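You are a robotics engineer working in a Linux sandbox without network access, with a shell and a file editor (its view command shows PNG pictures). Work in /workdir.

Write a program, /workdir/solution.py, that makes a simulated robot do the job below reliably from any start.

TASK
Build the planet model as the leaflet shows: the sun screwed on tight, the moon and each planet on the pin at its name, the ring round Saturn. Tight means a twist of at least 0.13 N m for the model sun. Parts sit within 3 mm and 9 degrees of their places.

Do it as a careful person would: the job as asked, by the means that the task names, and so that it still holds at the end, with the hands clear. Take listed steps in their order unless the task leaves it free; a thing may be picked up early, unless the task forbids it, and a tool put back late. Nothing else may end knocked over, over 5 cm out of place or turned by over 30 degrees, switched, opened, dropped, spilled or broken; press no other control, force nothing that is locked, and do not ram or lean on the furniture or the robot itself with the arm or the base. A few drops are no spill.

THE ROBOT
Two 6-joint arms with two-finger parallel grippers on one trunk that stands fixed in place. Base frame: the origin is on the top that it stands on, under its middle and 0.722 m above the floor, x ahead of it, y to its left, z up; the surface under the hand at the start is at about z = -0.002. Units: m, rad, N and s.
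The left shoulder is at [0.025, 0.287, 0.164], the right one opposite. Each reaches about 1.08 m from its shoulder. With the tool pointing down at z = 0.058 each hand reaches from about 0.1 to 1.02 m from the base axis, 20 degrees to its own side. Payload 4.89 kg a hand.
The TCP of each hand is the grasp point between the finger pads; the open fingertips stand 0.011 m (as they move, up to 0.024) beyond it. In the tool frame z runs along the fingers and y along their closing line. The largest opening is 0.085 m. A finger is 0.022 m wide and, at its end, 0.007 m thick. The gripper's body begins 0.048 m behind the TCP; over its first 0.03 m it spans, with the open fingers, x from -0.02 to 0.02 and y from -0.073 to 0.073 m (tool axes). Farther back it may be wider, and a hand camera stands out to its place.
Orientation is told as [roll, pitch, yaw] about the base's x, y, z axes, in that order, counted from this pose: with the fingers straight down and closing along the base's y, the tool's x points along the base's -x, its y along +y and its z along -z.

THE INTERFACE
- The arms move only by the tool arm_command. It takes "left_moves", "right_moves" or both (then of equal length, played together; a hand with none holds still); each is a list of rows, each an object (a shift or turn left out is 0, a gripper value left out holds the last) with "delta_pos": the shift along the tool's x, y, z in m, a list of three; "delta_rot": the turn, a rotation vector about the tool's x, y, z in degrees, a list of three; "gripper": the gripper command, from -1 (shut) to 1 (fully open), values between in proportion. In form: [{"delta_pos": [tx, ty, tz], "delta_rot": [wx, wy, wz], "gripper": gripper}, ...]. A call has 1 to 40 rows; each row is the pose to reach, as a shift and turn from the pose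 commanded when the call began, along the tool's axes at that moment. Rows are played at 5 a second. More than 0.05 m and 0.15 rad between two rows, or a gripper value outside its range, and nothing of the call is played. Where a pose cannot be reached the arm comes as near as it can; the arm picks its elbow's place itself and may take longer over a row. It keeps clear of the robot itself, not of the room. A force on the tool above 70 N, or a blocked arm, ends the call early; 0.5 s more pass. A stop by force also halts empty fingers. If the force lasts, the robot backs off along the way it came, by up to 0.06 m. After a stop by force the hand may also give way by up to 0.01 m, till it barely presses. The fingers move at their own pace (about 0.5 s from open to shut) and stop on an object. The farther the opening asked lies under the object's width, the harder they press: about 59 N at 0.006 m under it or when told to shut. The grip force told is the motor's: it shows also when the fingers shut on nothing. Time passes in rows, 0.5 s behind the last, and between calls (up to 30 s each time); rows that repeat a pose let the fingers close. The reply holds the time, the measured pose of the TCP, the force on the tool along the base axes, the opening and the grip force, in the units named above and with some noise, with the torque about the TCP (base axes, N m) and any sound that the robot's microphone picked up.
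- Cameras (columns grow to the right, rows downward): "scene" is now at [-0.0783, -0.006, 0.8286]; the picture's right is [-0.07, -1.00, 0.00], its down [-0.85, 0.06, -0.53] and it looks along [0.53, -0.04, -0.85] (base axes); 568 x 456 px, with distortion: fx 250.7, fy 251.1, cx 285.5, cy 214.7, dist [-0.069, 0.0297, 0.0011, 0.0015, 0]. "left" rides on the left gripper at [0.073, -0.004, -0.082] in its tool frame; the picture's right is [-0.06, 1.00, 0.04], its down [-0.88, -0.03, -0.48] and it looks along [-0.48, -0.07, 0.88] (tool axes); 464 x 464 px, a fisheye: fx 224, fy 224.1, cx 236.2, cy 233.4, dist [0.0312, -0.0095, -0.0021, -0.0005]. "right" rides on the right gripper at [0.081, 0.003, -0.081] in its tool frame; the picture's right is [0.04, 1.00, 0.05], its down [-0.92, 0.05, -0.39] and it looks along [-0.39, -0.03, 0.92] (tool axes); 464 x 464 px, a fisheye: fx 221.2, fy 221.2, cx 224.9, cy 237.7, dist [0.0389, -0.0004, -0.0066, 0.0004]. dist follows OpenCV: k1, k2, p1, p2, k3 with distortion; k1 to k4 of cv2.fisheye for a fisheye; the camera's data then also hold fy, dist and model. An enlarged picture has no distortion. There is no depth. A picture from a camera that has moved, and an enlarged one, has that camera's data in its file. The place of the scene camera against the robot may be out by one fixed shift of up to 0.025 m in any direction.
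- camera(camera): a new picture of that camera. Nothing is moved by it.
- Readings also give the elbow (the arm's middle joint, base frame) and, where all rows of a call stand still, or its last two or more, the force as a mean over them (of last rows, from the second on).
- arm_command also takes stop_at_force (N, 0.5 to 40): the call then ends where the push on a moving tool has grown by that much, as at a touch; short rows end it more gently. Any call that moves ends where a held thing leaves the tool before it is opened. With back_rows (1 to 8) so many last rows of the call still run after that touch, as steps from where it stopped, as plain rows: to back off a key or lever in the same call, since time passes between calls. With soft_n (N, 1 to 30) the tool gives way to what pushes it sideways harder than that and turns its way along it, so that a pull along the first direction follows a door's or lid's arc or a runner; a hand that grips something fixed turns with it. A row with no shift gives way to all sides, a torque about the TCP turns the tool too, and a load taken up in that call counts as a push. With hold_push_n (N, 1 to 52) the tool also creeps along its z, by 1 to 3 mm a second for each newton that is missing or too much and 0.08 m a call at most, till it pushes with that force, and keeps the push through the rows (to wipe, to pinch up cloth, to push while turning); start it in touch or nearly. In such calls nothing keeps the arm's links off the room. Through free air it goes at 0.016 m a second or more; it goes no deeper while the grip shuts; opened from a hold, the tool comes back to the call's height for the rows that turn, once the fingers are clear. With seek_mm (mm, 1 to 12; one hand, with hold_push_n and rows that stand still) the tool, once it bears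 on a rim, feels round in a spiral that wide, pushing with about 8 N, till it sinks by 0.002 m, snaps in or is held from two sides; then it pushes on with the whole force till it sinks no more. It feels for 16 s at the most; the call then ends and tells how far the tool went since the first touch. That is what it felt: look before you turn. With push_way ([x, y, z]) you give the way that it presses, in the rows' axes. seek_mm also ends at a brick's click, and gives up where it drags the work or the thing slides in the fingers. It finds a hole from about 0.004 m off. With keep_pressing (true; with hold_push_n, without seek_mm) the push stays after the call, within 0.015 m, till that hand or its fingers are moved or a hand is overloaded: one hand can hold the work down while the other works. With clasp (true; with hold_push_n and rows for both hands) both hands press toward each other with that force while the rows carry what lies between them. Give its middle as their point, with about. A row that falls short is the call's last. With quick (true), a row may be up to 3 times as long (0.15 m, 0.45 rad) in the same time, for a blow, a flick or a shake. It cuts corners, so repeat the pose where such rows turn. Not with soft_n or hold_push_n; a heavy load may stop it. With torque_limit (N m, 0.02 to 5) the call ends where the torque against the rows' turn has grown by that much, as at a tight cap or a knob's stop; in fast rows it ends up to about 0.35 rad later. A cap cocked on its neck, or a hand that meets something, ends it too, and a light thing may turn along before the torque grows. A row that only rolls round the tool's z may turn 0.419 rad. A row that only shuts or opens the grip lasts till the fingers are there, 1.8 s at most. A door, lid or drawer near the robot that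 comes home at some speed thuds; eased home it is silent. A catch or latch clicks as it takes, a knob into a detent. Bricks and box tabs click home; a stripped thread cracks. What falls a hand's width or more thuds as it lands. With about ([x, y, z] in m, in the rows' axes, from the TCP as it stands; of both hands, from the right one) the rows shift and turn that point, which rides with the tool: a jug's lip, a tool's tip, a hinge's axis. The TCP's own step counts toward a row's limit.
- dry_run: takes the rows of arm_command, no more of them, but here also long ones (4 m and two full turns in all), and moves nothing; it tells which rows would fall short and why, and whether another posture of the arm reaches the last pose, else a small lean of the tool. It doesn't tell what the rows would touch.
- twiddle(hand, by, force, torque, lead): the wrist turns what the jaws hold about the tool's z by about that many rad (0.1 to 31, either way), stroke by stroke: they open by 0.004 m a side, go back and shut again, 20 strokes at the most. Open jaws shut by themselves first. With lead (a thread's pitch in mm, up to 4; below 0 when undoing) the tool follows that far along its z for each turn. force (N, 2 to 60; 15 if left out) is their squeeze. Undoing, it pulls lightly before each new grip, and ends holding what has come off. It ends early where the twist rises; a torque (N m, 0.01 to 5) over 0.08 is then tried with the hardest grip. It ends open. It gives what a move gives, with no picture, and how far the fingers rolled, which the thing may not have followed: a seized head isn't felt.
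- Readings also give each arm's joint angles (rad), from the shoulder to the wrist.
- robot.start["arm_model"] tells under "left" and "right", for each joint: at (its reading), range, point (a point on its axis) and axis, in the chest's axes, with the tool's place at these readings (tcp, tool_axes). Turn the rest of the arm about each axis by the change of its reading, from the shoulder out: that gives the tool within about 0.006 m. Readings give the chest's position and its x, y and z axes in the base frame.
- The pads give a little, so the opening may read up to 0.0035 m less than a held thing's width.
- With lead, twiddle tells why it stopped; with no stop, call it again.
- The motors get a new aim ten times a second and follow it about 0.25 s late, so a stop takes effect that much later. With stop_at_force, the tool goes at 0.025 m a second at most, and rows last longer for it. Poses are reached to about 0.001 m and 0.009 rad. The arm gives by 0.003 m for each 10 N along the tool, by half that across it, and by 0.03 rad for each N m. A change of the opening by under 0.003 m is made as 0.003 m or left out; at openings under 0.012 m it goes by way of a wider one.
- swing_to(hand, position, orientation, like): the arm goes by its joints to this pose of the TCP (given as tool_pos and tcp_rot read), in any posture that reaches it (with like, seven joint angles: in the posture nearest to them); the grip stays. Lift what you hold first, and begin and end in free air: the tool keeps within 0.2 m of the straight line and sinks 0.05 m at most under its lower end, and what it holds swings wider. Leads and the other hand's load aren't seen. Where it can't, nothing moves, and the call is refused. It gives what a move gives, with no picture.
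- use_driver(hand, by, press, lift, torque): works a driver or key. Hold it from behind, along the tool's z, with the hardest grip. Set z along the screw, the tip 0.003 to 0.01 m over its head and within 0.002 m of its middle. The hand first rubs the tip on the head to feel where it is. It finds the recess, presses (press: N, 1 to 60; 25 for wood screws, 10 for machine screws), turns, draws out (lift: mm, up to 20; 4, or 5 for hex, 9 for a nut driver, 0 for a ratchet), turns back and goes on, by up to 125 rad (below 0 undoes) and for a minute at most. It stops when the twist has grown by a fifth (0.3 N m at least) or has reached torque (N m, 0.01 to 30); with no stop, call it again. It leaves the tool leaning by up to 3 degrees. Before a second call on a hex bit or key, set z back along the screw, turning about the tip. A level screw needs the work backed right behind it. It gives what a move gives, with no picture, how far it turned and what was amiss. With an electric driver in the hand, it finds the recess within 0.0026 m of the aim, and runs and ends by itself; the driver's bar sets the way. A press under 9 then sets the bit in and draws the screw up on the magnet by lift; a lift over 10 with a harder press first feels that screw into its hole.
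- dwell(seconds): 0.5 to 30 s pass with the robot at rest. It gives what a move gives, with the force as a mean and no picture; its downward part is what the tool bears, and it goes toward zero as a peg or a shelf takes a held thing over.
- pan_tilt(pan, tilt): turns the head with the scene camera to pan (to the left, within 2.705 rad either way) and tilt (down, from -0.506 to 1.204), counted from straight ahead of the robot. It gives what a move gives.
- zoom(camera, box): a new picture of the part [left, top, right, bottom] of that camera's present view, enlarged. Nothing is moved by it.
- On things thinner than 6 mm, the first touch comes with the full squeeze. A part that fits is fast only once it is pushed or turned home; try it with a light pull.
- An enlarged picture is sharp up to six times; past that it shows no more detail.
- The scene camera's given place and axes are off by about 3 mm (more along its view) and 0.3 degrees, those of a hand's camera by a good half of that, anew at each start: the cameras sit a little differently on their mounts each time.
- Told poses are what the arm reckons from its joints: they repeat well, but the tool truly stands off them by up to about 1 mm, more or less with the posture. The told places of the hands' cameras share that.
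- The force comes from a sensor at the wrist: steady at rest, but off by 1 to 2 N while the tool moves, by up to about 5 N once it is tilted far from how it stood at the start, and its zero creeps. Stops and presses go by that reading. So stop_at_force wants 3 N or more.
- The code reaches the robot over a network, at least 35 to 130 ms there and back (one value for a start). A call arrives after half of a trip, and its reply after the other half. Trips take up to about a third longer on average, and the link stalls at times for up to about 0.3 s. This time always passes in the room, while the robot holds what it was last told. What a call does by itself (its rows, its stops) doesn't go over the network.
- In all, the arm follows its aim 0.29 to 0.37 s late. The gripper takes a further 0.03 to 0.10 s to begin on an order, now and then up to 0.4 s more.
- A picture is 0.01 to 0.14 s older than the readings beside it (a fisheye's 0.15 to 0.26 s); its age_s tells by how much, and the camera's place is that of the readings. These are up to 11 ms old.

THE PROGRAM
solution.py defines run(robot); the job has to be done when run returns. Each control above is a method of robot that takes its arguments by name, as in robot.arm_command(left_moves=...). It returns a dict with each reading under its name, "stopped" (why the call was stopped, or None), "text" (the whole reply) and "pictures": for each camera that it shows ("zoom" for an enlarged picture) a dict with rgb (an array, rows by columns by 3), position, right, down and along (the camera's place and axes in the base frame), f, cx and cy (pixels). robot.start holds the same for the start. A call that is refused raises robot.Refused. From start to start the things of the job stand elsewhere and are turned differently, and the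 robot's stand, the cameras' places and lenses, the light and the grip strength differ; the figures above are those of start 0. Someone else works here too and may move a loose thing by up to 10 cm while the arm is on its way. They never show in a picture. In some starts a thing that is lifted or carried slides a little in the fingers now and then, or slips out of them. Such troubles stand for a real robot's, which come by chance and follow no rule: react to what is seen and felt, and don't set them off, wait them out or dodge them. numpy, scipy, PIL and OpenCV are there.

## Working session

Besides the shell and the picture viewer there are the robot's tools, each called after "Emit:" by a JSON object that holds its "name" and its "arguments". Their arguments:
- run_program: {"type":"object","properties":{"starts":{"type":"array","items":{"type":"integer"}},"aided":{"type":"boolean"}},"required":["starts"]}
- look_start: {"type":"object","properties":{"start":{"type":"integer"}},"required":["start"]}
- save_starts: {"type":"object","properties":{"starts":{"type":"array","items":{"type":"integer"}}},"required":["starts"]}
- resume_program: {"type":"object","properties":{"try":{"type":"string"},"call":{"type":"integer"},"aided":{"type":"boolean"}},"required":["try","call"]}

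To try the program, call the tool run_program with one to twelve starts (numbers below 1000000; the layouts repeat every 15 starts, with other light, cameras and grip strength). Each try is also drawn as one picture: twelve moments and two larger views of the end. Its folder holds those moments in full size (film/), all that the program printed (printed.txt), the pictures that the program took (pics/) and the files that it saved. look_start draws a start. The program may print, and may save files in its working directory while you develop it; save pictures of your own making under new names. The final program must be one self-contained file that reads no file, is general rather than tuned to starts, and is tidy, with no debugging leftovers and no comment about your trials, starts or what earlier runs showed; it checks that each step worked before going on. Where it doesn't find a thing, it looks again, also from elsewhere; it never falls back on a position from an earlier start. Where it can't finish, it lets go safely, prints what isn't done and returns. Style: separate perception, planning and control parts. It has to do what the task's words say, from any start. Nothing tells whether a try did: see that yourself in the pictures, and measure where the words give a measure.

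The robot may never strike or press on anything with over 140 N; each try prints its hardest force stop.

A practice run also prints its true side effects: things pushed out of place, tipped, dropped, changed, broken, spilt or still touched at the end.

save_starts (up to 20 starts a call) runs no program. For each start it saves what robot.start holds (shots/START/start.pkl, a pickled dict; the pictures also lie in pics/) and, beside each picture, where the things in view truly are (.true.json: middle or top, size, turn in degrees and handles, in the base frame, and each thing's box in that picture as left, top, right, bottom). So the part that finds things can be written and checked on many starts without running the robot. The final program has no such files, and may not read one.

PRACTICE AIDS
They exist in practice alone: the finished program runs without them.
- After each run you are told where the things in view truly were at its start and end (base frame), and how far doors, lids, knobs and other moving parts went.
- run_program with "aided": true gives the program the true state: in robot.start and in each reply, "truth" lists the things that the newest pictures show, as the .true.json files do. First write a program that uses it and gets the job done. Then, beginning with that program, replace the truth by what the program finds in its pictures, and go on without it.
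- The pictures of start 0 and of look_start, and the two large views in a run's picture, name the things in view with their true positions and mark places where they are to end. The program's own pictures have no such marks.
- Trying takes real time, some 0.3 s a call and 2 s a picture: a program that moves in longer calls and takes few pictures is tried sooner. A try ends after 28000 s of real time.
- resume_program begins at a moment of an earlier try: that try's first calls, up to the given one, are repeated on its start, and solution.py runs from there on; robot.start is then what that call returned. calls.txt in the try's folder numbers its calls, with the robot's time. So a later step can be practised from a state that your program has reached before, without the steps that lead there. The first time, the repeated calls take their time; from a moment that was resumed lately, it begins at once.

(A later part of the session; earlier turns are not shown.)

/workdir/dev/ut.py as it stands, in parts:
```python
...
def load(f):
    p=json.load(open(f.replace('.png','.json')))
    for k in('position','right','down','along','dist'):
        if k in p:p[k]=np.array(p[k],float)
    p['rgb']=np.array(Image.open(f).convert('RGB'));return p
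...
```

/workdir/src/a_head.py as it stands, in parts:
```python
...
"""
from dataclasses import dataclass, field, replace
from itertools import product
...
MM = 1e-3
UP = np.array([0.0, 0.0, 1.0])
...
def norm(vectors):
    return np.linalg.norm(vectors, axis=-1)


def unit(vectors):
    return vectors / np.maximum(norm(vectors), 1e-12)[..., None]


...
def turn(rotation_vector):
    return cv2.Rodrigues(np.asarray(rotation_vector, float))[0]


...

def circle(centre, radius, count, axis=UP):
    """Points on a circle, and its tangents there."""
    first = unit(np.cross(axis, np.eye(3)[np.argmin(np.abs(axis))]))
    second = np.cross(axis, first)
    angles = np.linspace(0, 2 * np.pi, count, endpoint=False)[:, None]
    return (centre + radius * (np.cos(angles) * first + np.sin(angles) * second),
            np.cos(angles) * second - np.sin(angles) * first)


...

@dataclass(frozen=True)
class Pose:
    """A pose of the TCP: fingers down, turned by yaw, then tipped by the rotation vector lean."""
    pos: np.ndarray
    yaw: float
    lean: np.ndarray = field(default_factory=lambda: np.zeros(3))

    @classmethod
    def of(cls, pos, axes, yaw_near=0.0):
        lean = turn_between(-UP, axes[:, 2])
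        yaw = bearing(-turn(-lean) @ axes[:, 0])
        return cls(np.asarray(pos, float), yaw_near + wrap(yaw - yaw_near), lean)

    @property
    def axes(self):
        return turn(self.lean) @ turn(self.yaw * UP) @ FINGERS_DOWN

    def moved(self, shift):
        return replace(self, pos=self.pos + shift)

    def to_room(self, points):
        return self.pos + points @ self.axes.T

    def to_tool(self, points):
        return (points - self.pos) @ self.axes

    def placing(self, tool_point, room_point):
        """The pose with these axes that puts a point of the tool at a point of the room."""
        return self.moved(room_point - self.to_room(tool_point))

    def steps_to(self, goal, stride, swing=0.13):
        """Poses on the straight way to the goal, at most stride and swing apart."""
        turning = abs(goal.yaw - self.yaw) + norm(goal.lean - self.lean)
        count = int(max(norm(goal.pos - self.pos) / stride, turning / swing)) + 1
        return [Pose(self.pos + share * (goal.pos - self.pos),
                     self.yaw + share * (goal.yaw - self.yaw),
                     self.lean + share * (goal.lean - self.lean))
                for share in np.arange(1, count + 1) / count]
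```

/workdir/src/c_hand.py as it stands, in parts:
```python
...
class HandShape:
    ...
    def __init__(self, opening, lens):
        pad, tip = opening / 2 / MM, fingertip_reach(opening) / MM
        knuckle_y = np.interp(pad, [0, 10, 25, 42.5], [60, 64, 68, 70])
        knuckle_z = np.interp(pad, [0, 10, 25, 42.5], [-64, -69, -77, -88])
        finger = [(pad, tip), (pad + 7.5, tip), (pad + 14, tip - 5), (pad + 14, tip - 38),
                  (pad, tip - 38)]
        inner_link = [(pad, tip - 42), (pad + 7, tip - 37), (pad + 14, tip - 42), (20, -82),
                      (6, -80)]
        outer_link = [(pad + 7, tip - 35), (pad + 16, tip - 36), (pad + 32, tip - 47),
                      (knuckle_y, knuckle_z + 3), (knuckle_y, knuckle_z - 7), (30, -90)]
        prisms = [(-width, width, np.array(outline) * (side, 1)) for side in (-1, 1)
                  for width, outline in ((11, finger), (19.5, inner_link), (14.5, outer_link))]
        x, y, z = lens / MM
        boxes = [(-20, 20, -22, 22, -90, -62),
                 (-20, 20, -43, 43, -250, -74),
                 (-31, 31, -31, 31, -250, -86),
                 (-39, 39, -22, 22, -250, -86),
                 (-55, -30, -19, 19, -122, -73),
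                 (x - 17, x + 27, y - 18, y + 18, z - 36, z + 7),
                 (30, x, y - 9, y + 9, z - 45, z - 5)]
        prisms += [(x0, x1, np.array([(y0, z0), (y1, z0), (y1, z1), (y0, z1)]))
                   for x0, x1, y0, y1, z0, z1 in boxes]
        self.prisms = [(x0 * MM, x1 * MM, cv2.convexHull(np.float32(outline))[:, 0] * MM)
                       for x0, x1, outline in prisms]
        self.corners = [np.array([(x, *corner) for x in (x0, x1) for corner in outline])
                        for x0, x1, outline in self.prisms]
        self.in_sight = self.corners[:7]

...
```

View /workdir/pics/m1.png

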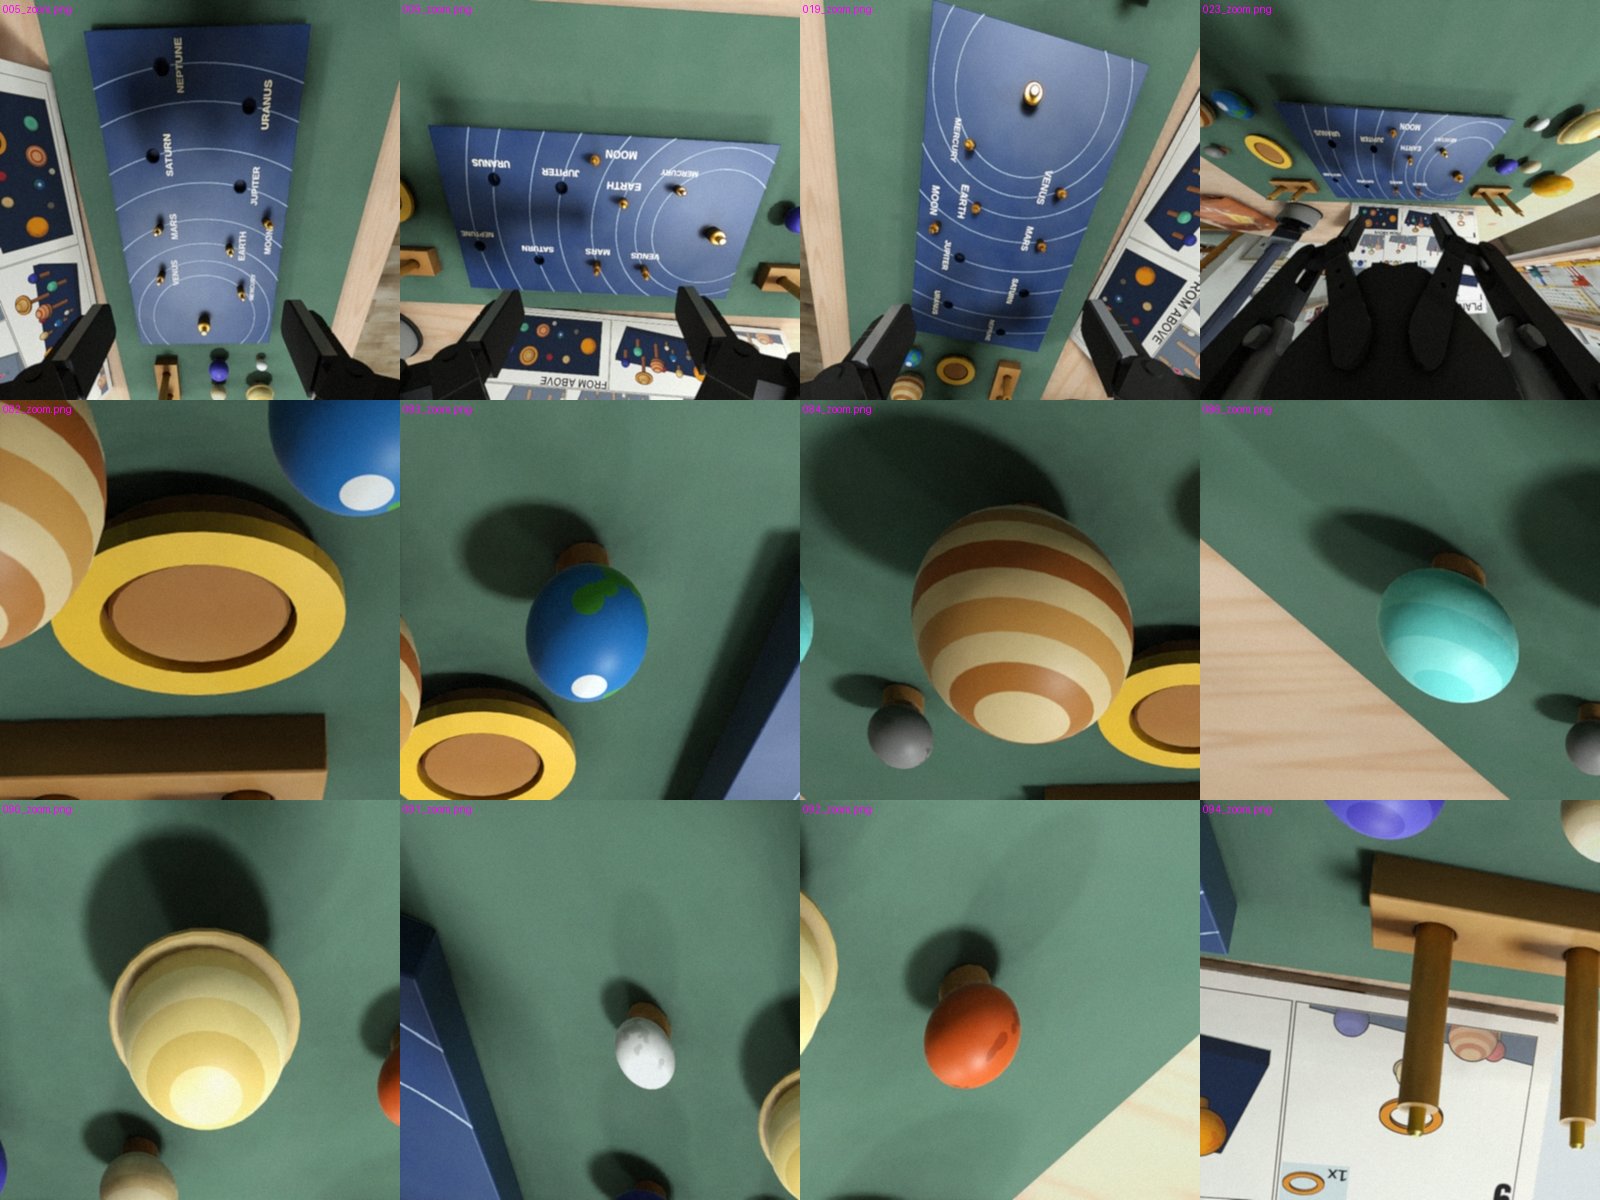

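View /workdir/pics/m2.png

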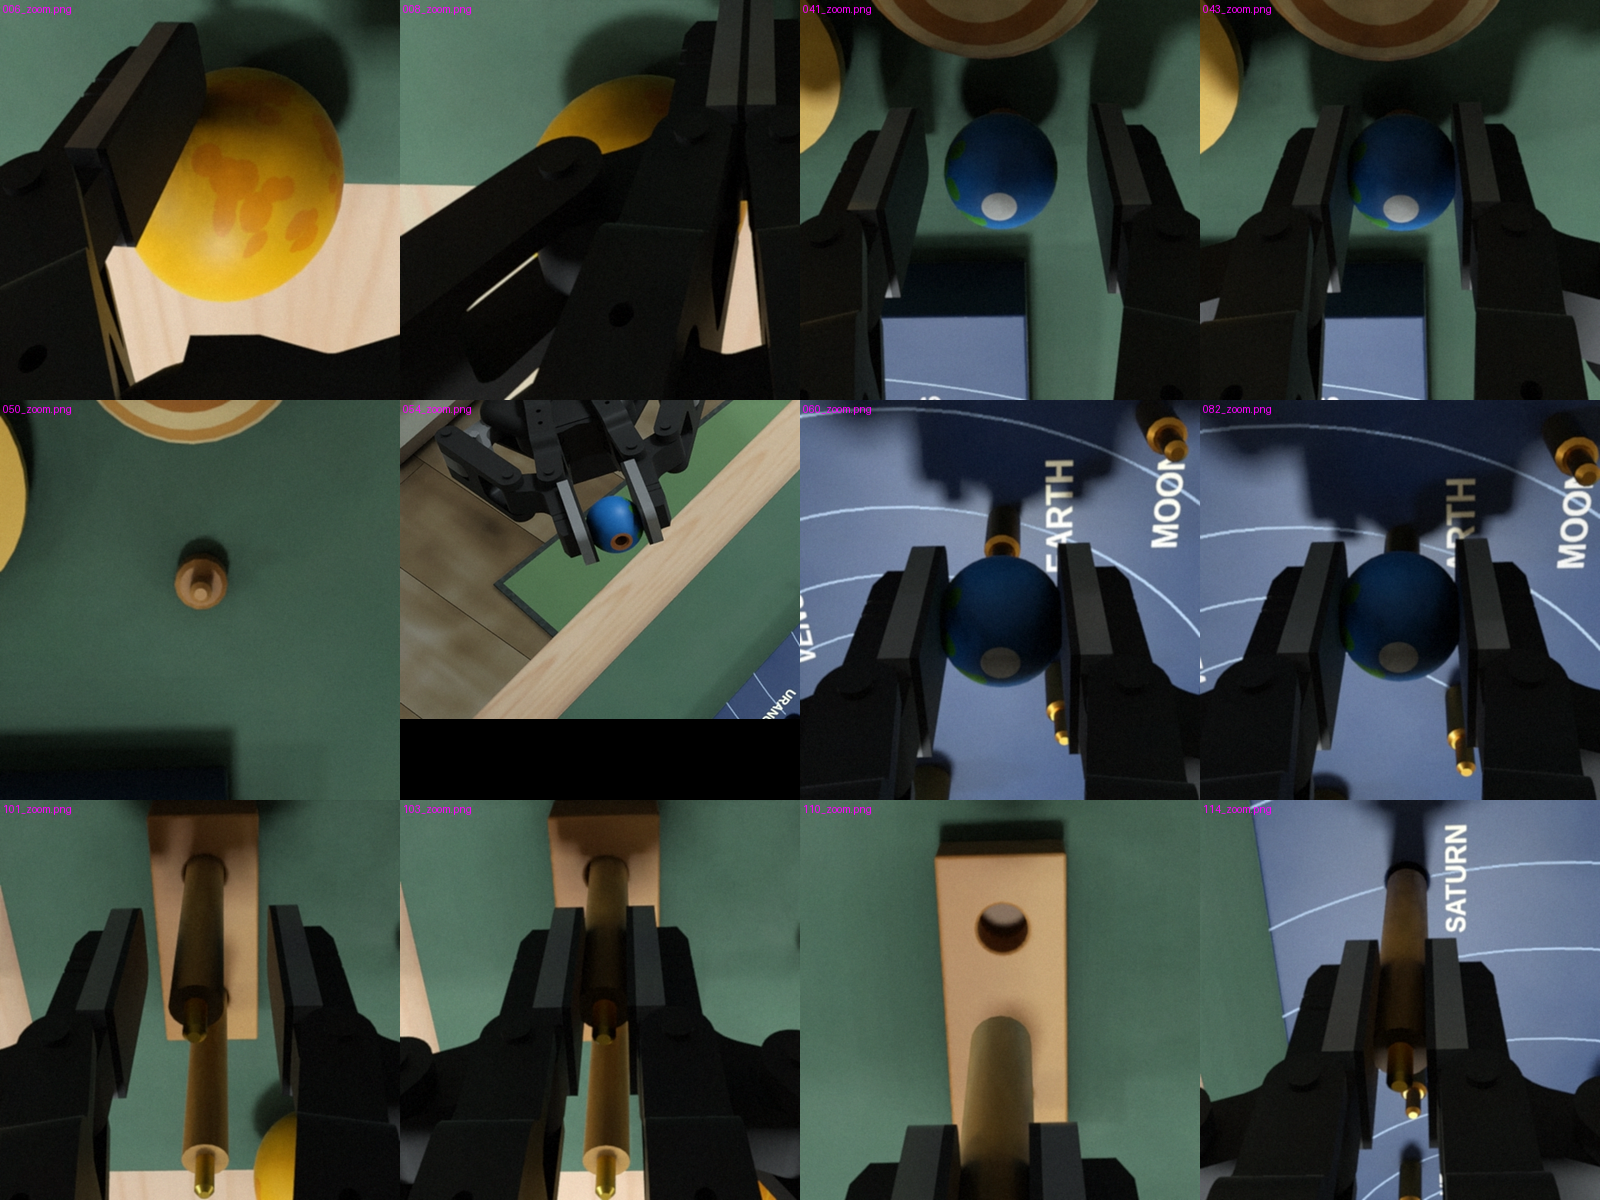

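```bash
cd /workdir && python - <<'EOF'
import re
s=open('src/a_head.py').read()
a=s.index('def circle(');b=s.index('@dataclass(frozen=True)\nclass Pose')
s=s[:a]+'''def grid(centre, span, step):
    """Points of a level square grid that lie within span of the centre."""
    ticks = step * np.arange(-int(span / step), int(span / step) + 1)
    offsets = np.stack(np.meshgrid(ticks, ticks, [0.0]), -1).reshape(-1, 3)
    return centre + offsets[norm(offsets) <= span]


'''+s[b:]
s+='''@dataclass(frozen=True)
class Slab:
    """A level rectangle: the top of the board or of the model's base."""
    centre: np.ndarray
    yaw: float
    size: np.ndarray

    def to_room(self, points):
        return self.centre + np.asarray(points) @ turn(self.yaw * UP).T

    def to_slab(self, points):
        return (points - self.centre) @ turn(self.yaw * UP)

    def beyond(self, points):
        """How far points lie outside the rectangle, seen from above; below zero inside it."""
        return (np.abs(self.to_slab(points)[..., :2]) - self.size / 2).max(-1)


@dataclass(frozen=True)
class Contour:
    """Points on the edges of a thing, the edges' directions, and which of the points can be seen.

    Those marked as drawn lie on a thin bright line instead of a step. Leading array axes count
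    places at which the thing is tried.
    """
    points: np.ndarray
    tangents: np.ndarray
    shown: np.ndarray
    drawn: np.ndarray

    @classmethod
    def of(cls, points, tangents):
        everywhere = np.ones(points.shape[:-1], bool)
        return cls(points, np.broadcast_to(tangents, points.shape), everywhere, ~everywhere)

    @classmethod
    def circle(cls, centre, radius, axis, count):
        first = unit(np.cross(axis, (0.8, 0.6, -0.1)))[..., None, :]
        second = np.cross(axis[..., None, :], first)
        angles = np.linspace(0, 2 * np.pi, count, endpoint=False)[:, None]
        spokes = np.cos(angles) * first + np.sin(angles) * second
        return cls.of(centre[..., None, :] + np.asarray(radius)[..., None, None] * spokes,
                      np.cos(angles) * second - np.sin(angles) * first)

    @classmethod
    def segment(cls, start, end, count):
        return cls.of(np.linspace(start, end, count, axis=-2), unit(end - start)[..., None, :])

    @classmethod
    def sphere(cls, centre, radius, eye, count):
        sine = radius / norm(eye - centre)
        return cls.circle(centre + (eye - centre) * np.asarray(sine ** 2)[..., None],
                          radius * np.sqrt(1 - sine ** 2), unit(eye - centre), count)

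    @classmethod
    def cylinder(cls, top, radius, length, axis, eye, count):
        """The rim of a cylinder's top and its two flanks."""
        side = radius * unit(np.cross(axis, eye - top))
        flanks = (cls.segment(top + side, top + side - length * axis, count // 2)
                  + cls.segment(top - side, top - side - length * axis, count // 2))
        aslant = np.asarray(norm(np.cross(axis, eye - top)) > 3 * radius)[..., None]
        return cls.circle(top, radius, axis, count) + flanks.only(aslant)

    def only(self, shown):
        return replace(self, shown=self.shown & shown)

    def behind(self, centre, radius, eye):
        """Which of the points a sphere hides from the eye."""
        sight = unit(eye - self.points)
        offset = centre[..., None, :] - self.points
        return ((offset * sight).sum(-1) > 0) & (norm(np.cross(offset, sight)) < radius)

    def __add__(self, other):
        return Contour(np.concatenate([self.points, other.points], -2),
                       np.concatenate([self.tangents, other.tangents], -2),
                       np.concatenate([self.shown, other.shown], -1),
                       np.concatenate([self.drawn, other.drawn], -1))


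'''
open('src/a_head.py','w').write(s)
s=open('src/c_hand.py').read()
s=s.replace("(-20, 20, -22, 22, -90, -62)","(-20, 20, -22, 22, -90, -50)").replace("(-55, -30, -19, 19, -122, -73)","(-55, -30, -19, 19, -122, -80)").replace("(x - 17, x + 27, y - 18, y + 18, z - 36, z + 7)","(x - 17, x + 24, y - 18, y + 18, z - 36, z + 4)")
open('src/c_hand.py','w').write(s)
EOF
cat > src/b_kit.py <<'EOF'
# ======================================================================================
# The kit, at its nominal size; the size of the one at hand is measured on its base
# ======================================================================================

BOARD_SIZE = np.array([800, 320]) * MM
BASE_SIZE = np.array([330, 180]) * MM
BASE_HEIGHT = 20 * MM
POST_SITES = {"sun": (-123, 0), "Mercury": (-75, -45), "Venus": (-53, 48), "Earth": (-21, -30),
              "moon": (8, -68), "Mars": (3, 45)}
HOLE_SITES = {"Jupiter": (43, -40), "Saturn": (73, 45), "Uranus": (111, -45), "Neptune": (140, 30)}
SITES = {name: np.array([*site, 0]) * MM for name, site in {**POST_SITES, **HOLE_SITES}.items()}
POST_HEIGHT, POST_RADIUS, SUN_POST_RADIUS = 18 * MM, 4.4 * MM, 8 * MM
PIN_HEIGHT, PIN_RADIUS, STUD_RADIUS = 9 * MM, 2.5 * MM, 4 * MM
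HOLE_DEPTH, HOLE_RADIUS = 15 * MM, 6.25 * MM
THREAD_PITCH = 1.25 * MM


@dataclass(frozen=True)
class Form:
    """The shape of a part, measured from its centre: the point of its axis where it is gripped."""
    radius: float
    foot: float     # from the centre down to the underside
    rack: float     # height of the underside over the board while the part waits there

    def scaled(self, scale):
        return type(self)(*(scale * length for length in astuple(self)))

    @property
    def width(self):
        return 2 * self.radius


@dataclass(frozen=True)
class Ball(Form):
    """A sphere with a small flat underneath, in which the hole for the pin lies."""

    def contour(self, centre, axis, eye, count):
        outline = Contour.sphere(centre, self.radius, eye, count)
        return outline.only((centre[..., None, :] - outline.points) @ axis < self.foot)

    def face(self, centre, axis, eye):
        """Points at which the eye sees the part's colour."""
        return (Contour.sphere(centre, 0.35 * self.radius, eye, 4)
                + Contour.sphere(centre, 0.7 * self.radius, eye, 7)).points

    def bulk(self, centre, axis):
        """Spheres, as rows of x, y, z and radius, that fill the part."""
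        return spheres([centre], self.width / 2)


@dataclass(frozen=True)
class FlangedBall(Ball):
    """A ball with a ledge just under its equator, on which the ring comes to lie."""
    flange: float
    ledge: float    # from the centre down to the top of the flange

    @property
    def width(self):
        return 2 * self.flange

    def contour(self, centre, axis, eye, count):
        dome = Contour.sphere(centre, self.radius, eye, count)
        rim = Contour.circle(centre - self.ledge * axis, self.flange, axis, count)
        return (dome.only((centre[..., None, :] - dome.points) @ axis < self.ledge)
                + rim.only(~rim.behind(centre, self.radius, eye)))


@dataclass(frozen=True)
class Rod(Form):
    """A round rod with a pin on its shoulder."""
    neck: float = 10 * MM   # from the centre up to the shoulder
    pin_radius: float = PIN_RADIUS
    pin_height: float = PIN_HEIGHT
    sunk: float = HOLE_DEPTH

    def contour(self, centre, axis, eye, count):
        shoulder = centre + self.neck * axis
        bare = self.neck + self.foot - self.sunk
        return (Contour.cylinder(shoulder, self.radius, bare, axis, eye, count)
                + pin_contour(shoulder, self.pin_radius, self.pin_height, axis, eye, count // 3))

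    def face(self, centre, axis, eye):
        return np.linspace(centre + self.neck * axis / 2, centre - self.foot * axis / 2, 7, axis=-2)

    def bulk(self, centre, axis):
        heights = np.linspace(self.radius / 2 - self.foot, self.neck + self.pin_height / 2, 9)
        return spheres(centre + heights[:, None] * axis, 1.1 * self.radius)


@dataclass(frozen=True)
class Ring(Form):
    """A flat ring."""
    bore: float

    def contour(self, centre, axis, eye, count):
        top = centre + self.foot * axis
        return (Contour.circle(top, self.radius, axis, count)
                + Contour.circle(top, self.bore, axis, count))

    def face(self, centre, axis, eye):
        return Contour.circle(centre + self.foot * axis, (self.radius + self.bore) / 2, axis,
                              11).points

    def bulk(self, centre, axis):
        middle = Contour.circle(centre, (self.radius + self.bore) / 2, axis, 16)
        return spheres(middle.points, (self.radius - self.bore) / 2)


def pin_contour(shoulder, radius, height, axis, eye, count):
    """The flanks of a pin, up to where its tip tapers."""
    side = radius * unit(np.cross(axis, eye - shoulder))
    low, high = shoulder + 0.15 * height * axis, shoulder + 0.75 * height * axis
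    return (Contour.segment(low + side, high + side, count // 2)
            + Contour.segment(low - side, high - side, count // 2))


@dataclass(eq=False)
class Part:
    """A part of the model, and what is known of where it is."""
    name: str
    site: str
    form: Form
    colour: tuple
    centre: np.ndarray = None
    axis: np.ndarray = field(default_factory=lambda: UP)
    mounted: bool = False


def kit_parts(scale):
    """The parts in the order of the leaflet's steps."""
    def ball(name, radius, foot, colour, rack=7):
        return Part(name, name, Ball(radius, foot, rack).scaled(scale * MM), colour)

    def rod(site, foot):
        return Part(f"the rod of {site}", site, Rod(6 * MM, foot * MM, 3 * MM).scaled(scale),
                    (150, 105, 45))

    return [ball("sun", 27, 24, (225, 165, 25), rack=0),
            ball("Mercury", 9.25, 7.75, (125, 122, 120)),
            ball("Venus", 12.5, 11, (210, 185, 135)),
            ball("Earth", 13.5, 11.9, (35, 100, 175)),
            ball("moon", 8, 5.8, (205, 205, 205)),
            ball("Mars", 11, 9.35, (200, 80, 40)),
            rod("Jupiter", 65), rod("Saturn", 65), rod("Uranus", 38), rod("Neptune", 38),
            ball("Jupiter", 23.5, 20.9, (200, 160, 105)),
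            Part("Saturn", "Saturn", FlangedBall(19, 16.9, 7, 21.9, 2).scaled(scale * MM),
                 (225, 200, 120)),
            ball("Uranus", 15.5, 13.8, (115, 205, 195)),
            ball("Neptune", 15, 13.3, (85, 70, 200)),
            Part("the ring", "Saturn", Ring(28.75, 2, 8, 19.5).scaled(scale * MM), (225, 190, 65))]


class Base(Slab):
    """The top of the model's base, with its orbits, posts and holes."""

    @property
    def scale(self):
        return self.size[0] / BASE_SIZE[0]

    def site(self, name, height=0.0):
        """The point at a nominal height over the place that bears this name."""
        return self.to_room(self.scale * (SITES[name] + height * UP))

    def contour(self, eye, taken=()):
        """What shows of the base, but for the posts and holes at the sites that are taken."""
        corners = self.to_room(np.array([(1, 1, 0), (-1, 1, 0), (-1, -1, 0), (1, -1, 0)])
                               * np.r_[self.size / 2, 0])
        pieces = [Contour.segment(start, end, 40).only(np.cross(end - start, eye - start)[2] > 0)
                  for start, end in zip(corners, np.roll(corners, -1, 0))]
        for name in SITES:
            if name not in ("sun", "moon"):
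                radius = norm(self.site(name) - self.site("sun"))
                count = int(norm(SITES[name] - SITES["sun"]) / MM)
                orbit = Contour.circle(self.site("sun"), radius, UP, count)
                pieces.append(replace(orbit, drawn=orbit.shown)
                              .only(self.beyond(orbit.points) < -5 * MM))
            if name not in taken:
                pieces.append(self.site_contour(name, eye, 16))
        return sum(pieces[1:], pieces[0])

    def site_contour(self, name, eye, count):
        if name in HOLE_SITES:
            return Contour.circle(self.site(name), self.scale * HOLE_RADIUS, UP, 2 * count)
        post, pin = (SUN_POST_RADIUS, STUD_RADIUS) if name == "sun" else (POST_RADIUS, PIN_RADIUS)
        shoulder = self.site(name, POST_HEIGHT)
        return (Contour.cylinder(shoulder, self.scale * post, self.scale * POST_HEIGHT, UP, eye,
                                 count)
                + pin_contour(shoulder, self.scale * pin, self.scale * PIN_HEIGHT, UP, eye,
                              count // 2))


EOF
python - <<'EOF'
s=open('/workdir/src/a_head.py').read()
s=s.replace("from dataclasses import dataclass, field, replace","from dataclasses import astuple, dataclass, field, replace")
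s=s.replace('''def grid(centre''','''def spheres(centres, radius):
    """Spheres as rows of x, y, z and radius."""
    return np.c_[centres, np.full(len(centres), radius)]


def grid(centre''')
open('/workdir/src/a_head.py','w').write(s)
EOF
python - <<'EOF'
import pickle
d=pickle.load(open('/workdir/shots/0/start.pkl','rb'))
print(d.keys());print(d['arm_model']['left']);print({k:v for k,v in d['pictures']['left'].items() if k!='rgb'})
import numpy as np
for s in range(20):
    d=pickle.load(open(f'/workdir/shots/{s}/start.pkl','rb'));p=d['pictures']['left']
    print(s,d['left_tool_pos'],d['right_tool_pos'],d['left_tcp_rot'],np.round((np.array(p['position'])-d['left_tool_pos'])*[-1,1,-1],4),np.round(p['along'],2),d['head pan, tilt'])
EOF
```

```text
dict_keys(['stopped', 'text', 'time', 'left_tool_pos', 'left_tcp_rot', 'left_contact_force', 'left_ft_torque', 'left_gripper_width', 'left_gripper_force', 'left_joint angles', 'left_elbow', 'right_tool_pos', 'right_tcp_rot', 'right_contact_force', 'right_ft_torque', 'right_gripper_width', 'right_gripper_force', 'right_joint angles', 'right_elbow', 'chest position', 'chest axes', 'head pan, tilt', 'pictures', 'arm_model'])
{'at': [0.2597, 0.11153, 0.0, 1.66347, 1.77413, 1.56992, 0.25813], 'range': [[-2.96706, 2.96706], [-1.65806, 1.95477], [0.0, 0.0], [0.03491, 2.86234], [-1.15192, 4.76475], [-2.96706, 2.96706], [-3.05433, 3.05433]], 'point': [[0.06, 0.42, 0.0], [0.0246, 0.2866, 0.0], [0.0246, 0.2866, 0.0], [0.1039, 0.4011, 0.4224], [0.4749, 0.3025, 0.3429], [0.4423, 0.1798, 0.3429], [0.5388, 0.154, 0.2429]], 'axis': [[0.0, 0.0, -1.0], [0.2568, 0.9665, 0.0], [0.0, 0.0, 0.0], [0.2568, 0.9665, 0.0], [-0.2568, -0.9665, 0.0], [0.9665, -0.2568, -0.0008], [0.001, 0.0007, 1.0]], 'slides': [False, False, False, False, False, False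, False], 'tcp': [0.5387, 0.1539, 0.1008], 'tool_axes': [[-1.0, 0.0017, 0.001], [0.0017, 1.0, -0.0007], [-0.001, -0.0007, -1.0]]}
{'position': array([0.4666, 0.1494, 0.3465]), 'right': array([ 0.0628,  0.9971, -0.0422]), 'down': array([ 0.8766, -0.035 ,  0.48  ]), 'along': array([ 0.4771, -0.0671, -0.8763]), 'f': 224.0, 'cx': 236.2, 'cy': 233.4, 'fy': 224.1, 'dist': array([ 0.0312, -0.0095, -0.0021, -0.0005]), 'model': 'fisheye', 'age_s': 0.249}
0 [0.5387, 0.1539, 0.2646] [0.4173, -0.2267, 0.2533] [0.0, 0.002, -0.002] [ 0.0721 -0.0045 -0.0819] [ 0.48 -0.07 -0.88] [-0.073, 1.014]
1 [0.5373, 0.1621, 0.3367] [0.4107, -0.2384, 0.3333] [0.0, 0.0, 0.002] [ 0.0801  0.     -0.0818] [ 0.51 -0.04 -0.86] [-0.016, 1.033]
2 [0.6404, 0.0945, 0.28] [0.341, -0.1866, 0.3148] [0.0, 0.0, 0.0] [ 0.0837 -0.0023 -0.0858] [ 0.47  0.01 -0.88] [-0.141, 0.958]
3 [0.655, 0.0847, 0.2479] [0.373, -0.293, 0.3372] [0.0, 0.0, -0.003] [ 0.0812  0.0022 -0.0864] [ 0.49  0.02 -0.87] [0.051, 1.091]
4 [0.5573, 0.272, 0.2454] [0.527, -0.1915, 0.3503] [0.0, 0.0, 0.0] [ 0.0734  0.0054 -0.0829] [ 0.44 -0.02 -0.9 ] [-0.091, 1.061]
5 [0.5517, 0.1022, 0.3013] [0.2877, -0.2606, 0.2972] [-0.002, 0.0, 0.0] [ 0.0817  0.0022 -0.0861] [ 0.48 -0.05 -0.87] [-0.295, 1.002]
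6 [0.5198, 0.2111, 0.265] [0.3476, -0.1737, 0.2972] [0.0, 0.0, 0.002] [ 0.0797 -0.0004 -0.0801] [ 0.39 -0.07 -0.92] [-0.054, 1.021]
7 [0.5497, 0.1144, 0.3401] [0.328, -0.2077, 0.3121] [0.0, 0.002, 0.0] [ 0.0791 -0.0035 -0.0834] [ 0.5   0.06 -0.87] [-0.307, 0.986]
8 [0.5481, 0.1202, 0.2868] [0.4269, -0.2073, 0.29] [0.0, 0.0, 0.0] [ 0.0784 -0.0059 -0.0839] [ 0.38  0.   -0.93] [-0.016, 0.88]
9 [0.3265, 0.286, 0.1672] [0.3273, -0.2862, 0.1681] [-0.002, 0.004, 0.0] [ 0.0788  0.0036 -0.084 ] [ 0.39  0.02 -0.92] [-0.098, 1.021]
10 [0.6103, 0.4632, 0.3561] [0.5563, -0.0735, 0.3297] [0.0, 0.0, -0.002] [ 0.0797 -0.0016 -0.0829] [ 0.4   0.04 -0.91] [-0.054, 1.065]
11 [0.5478, 0.1214, 0.2482] [0.4626, -0.3179, 0.246] [0.0, 0.0, 0.0] [ 0.0749 -0.0032 -0.0824] [ 0.38  0.   -0.93] [-0.291, 0.942]
12 [0.5965, 0.1458, 0.2657] [0.4789, -0.2925, 0.27] [0.0, -0.002, 0.0] [ 0.0734 -0.002  -0.0805] [ 0.37  0.03 -0.93] [-0.243, 1.005]
13 [0.5334, 0.1752, 0.2438] [0.5092, -0.2357, 0.3358] [0.0, 0.0, 0.0] [ 0.079  -0.0035 -0.0866] [ 0.38 -0.05 -0.92] [-0.089, 1.03]
14 [0.5442, 0.1371, 0.3178] [0.3392, -0.1899, 0.2199] [0.0, 0.0, 0.0] [ 0.0734 -0.0031 -0.0838] [ 0.37 -0.04 -0.93] [-0.019, 1.04]
15 [0.5551, 0.2321, 0.3398] [0.4157, -0.2287, 0.3017] [0.0, 0.002, 0.0] [ 0.0764  0.0004 -0.0828] [ 0.37 -0.04 -0.93] [-0.147, 1.018]
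16 [0.6626, 0.094, 0.2456] [0.3099, -0.2343, 0.3225] [0.0, 0.0, 0.0] [ 0.0739 -0.0053 -0.0805] [ 0.41 -0.05 -0.91] [-0.234, 1.014]
17 [0.6296, 0.0947, 0.3021] [0.41, -0.24, 0.2793] [0.0, 0.0, 0.0] [ 0.0844 -0.0027 -0.0867] [ 0.37  0.05 -0.93] [-0.133, 0.967]
18 [0.5562, 0.0704, 0.3077] [0.3891, -0.2718, 0.3507] [0.0, -0.002, 0.0] [ 0.0827  0.0029 -0.0858] [ 0.44 -0.04 -0.9 ] [-0.014, 1.009]
19 [0.6236, 0.3269, 0.2773] [0.5889, -0.2049, 0.3544] [0.0, -0.002, 0.0] [ 0.0753 -0.0023 -0.0839] [ 0.5   0.07 -0.86] [-0.016, 1.058]
```

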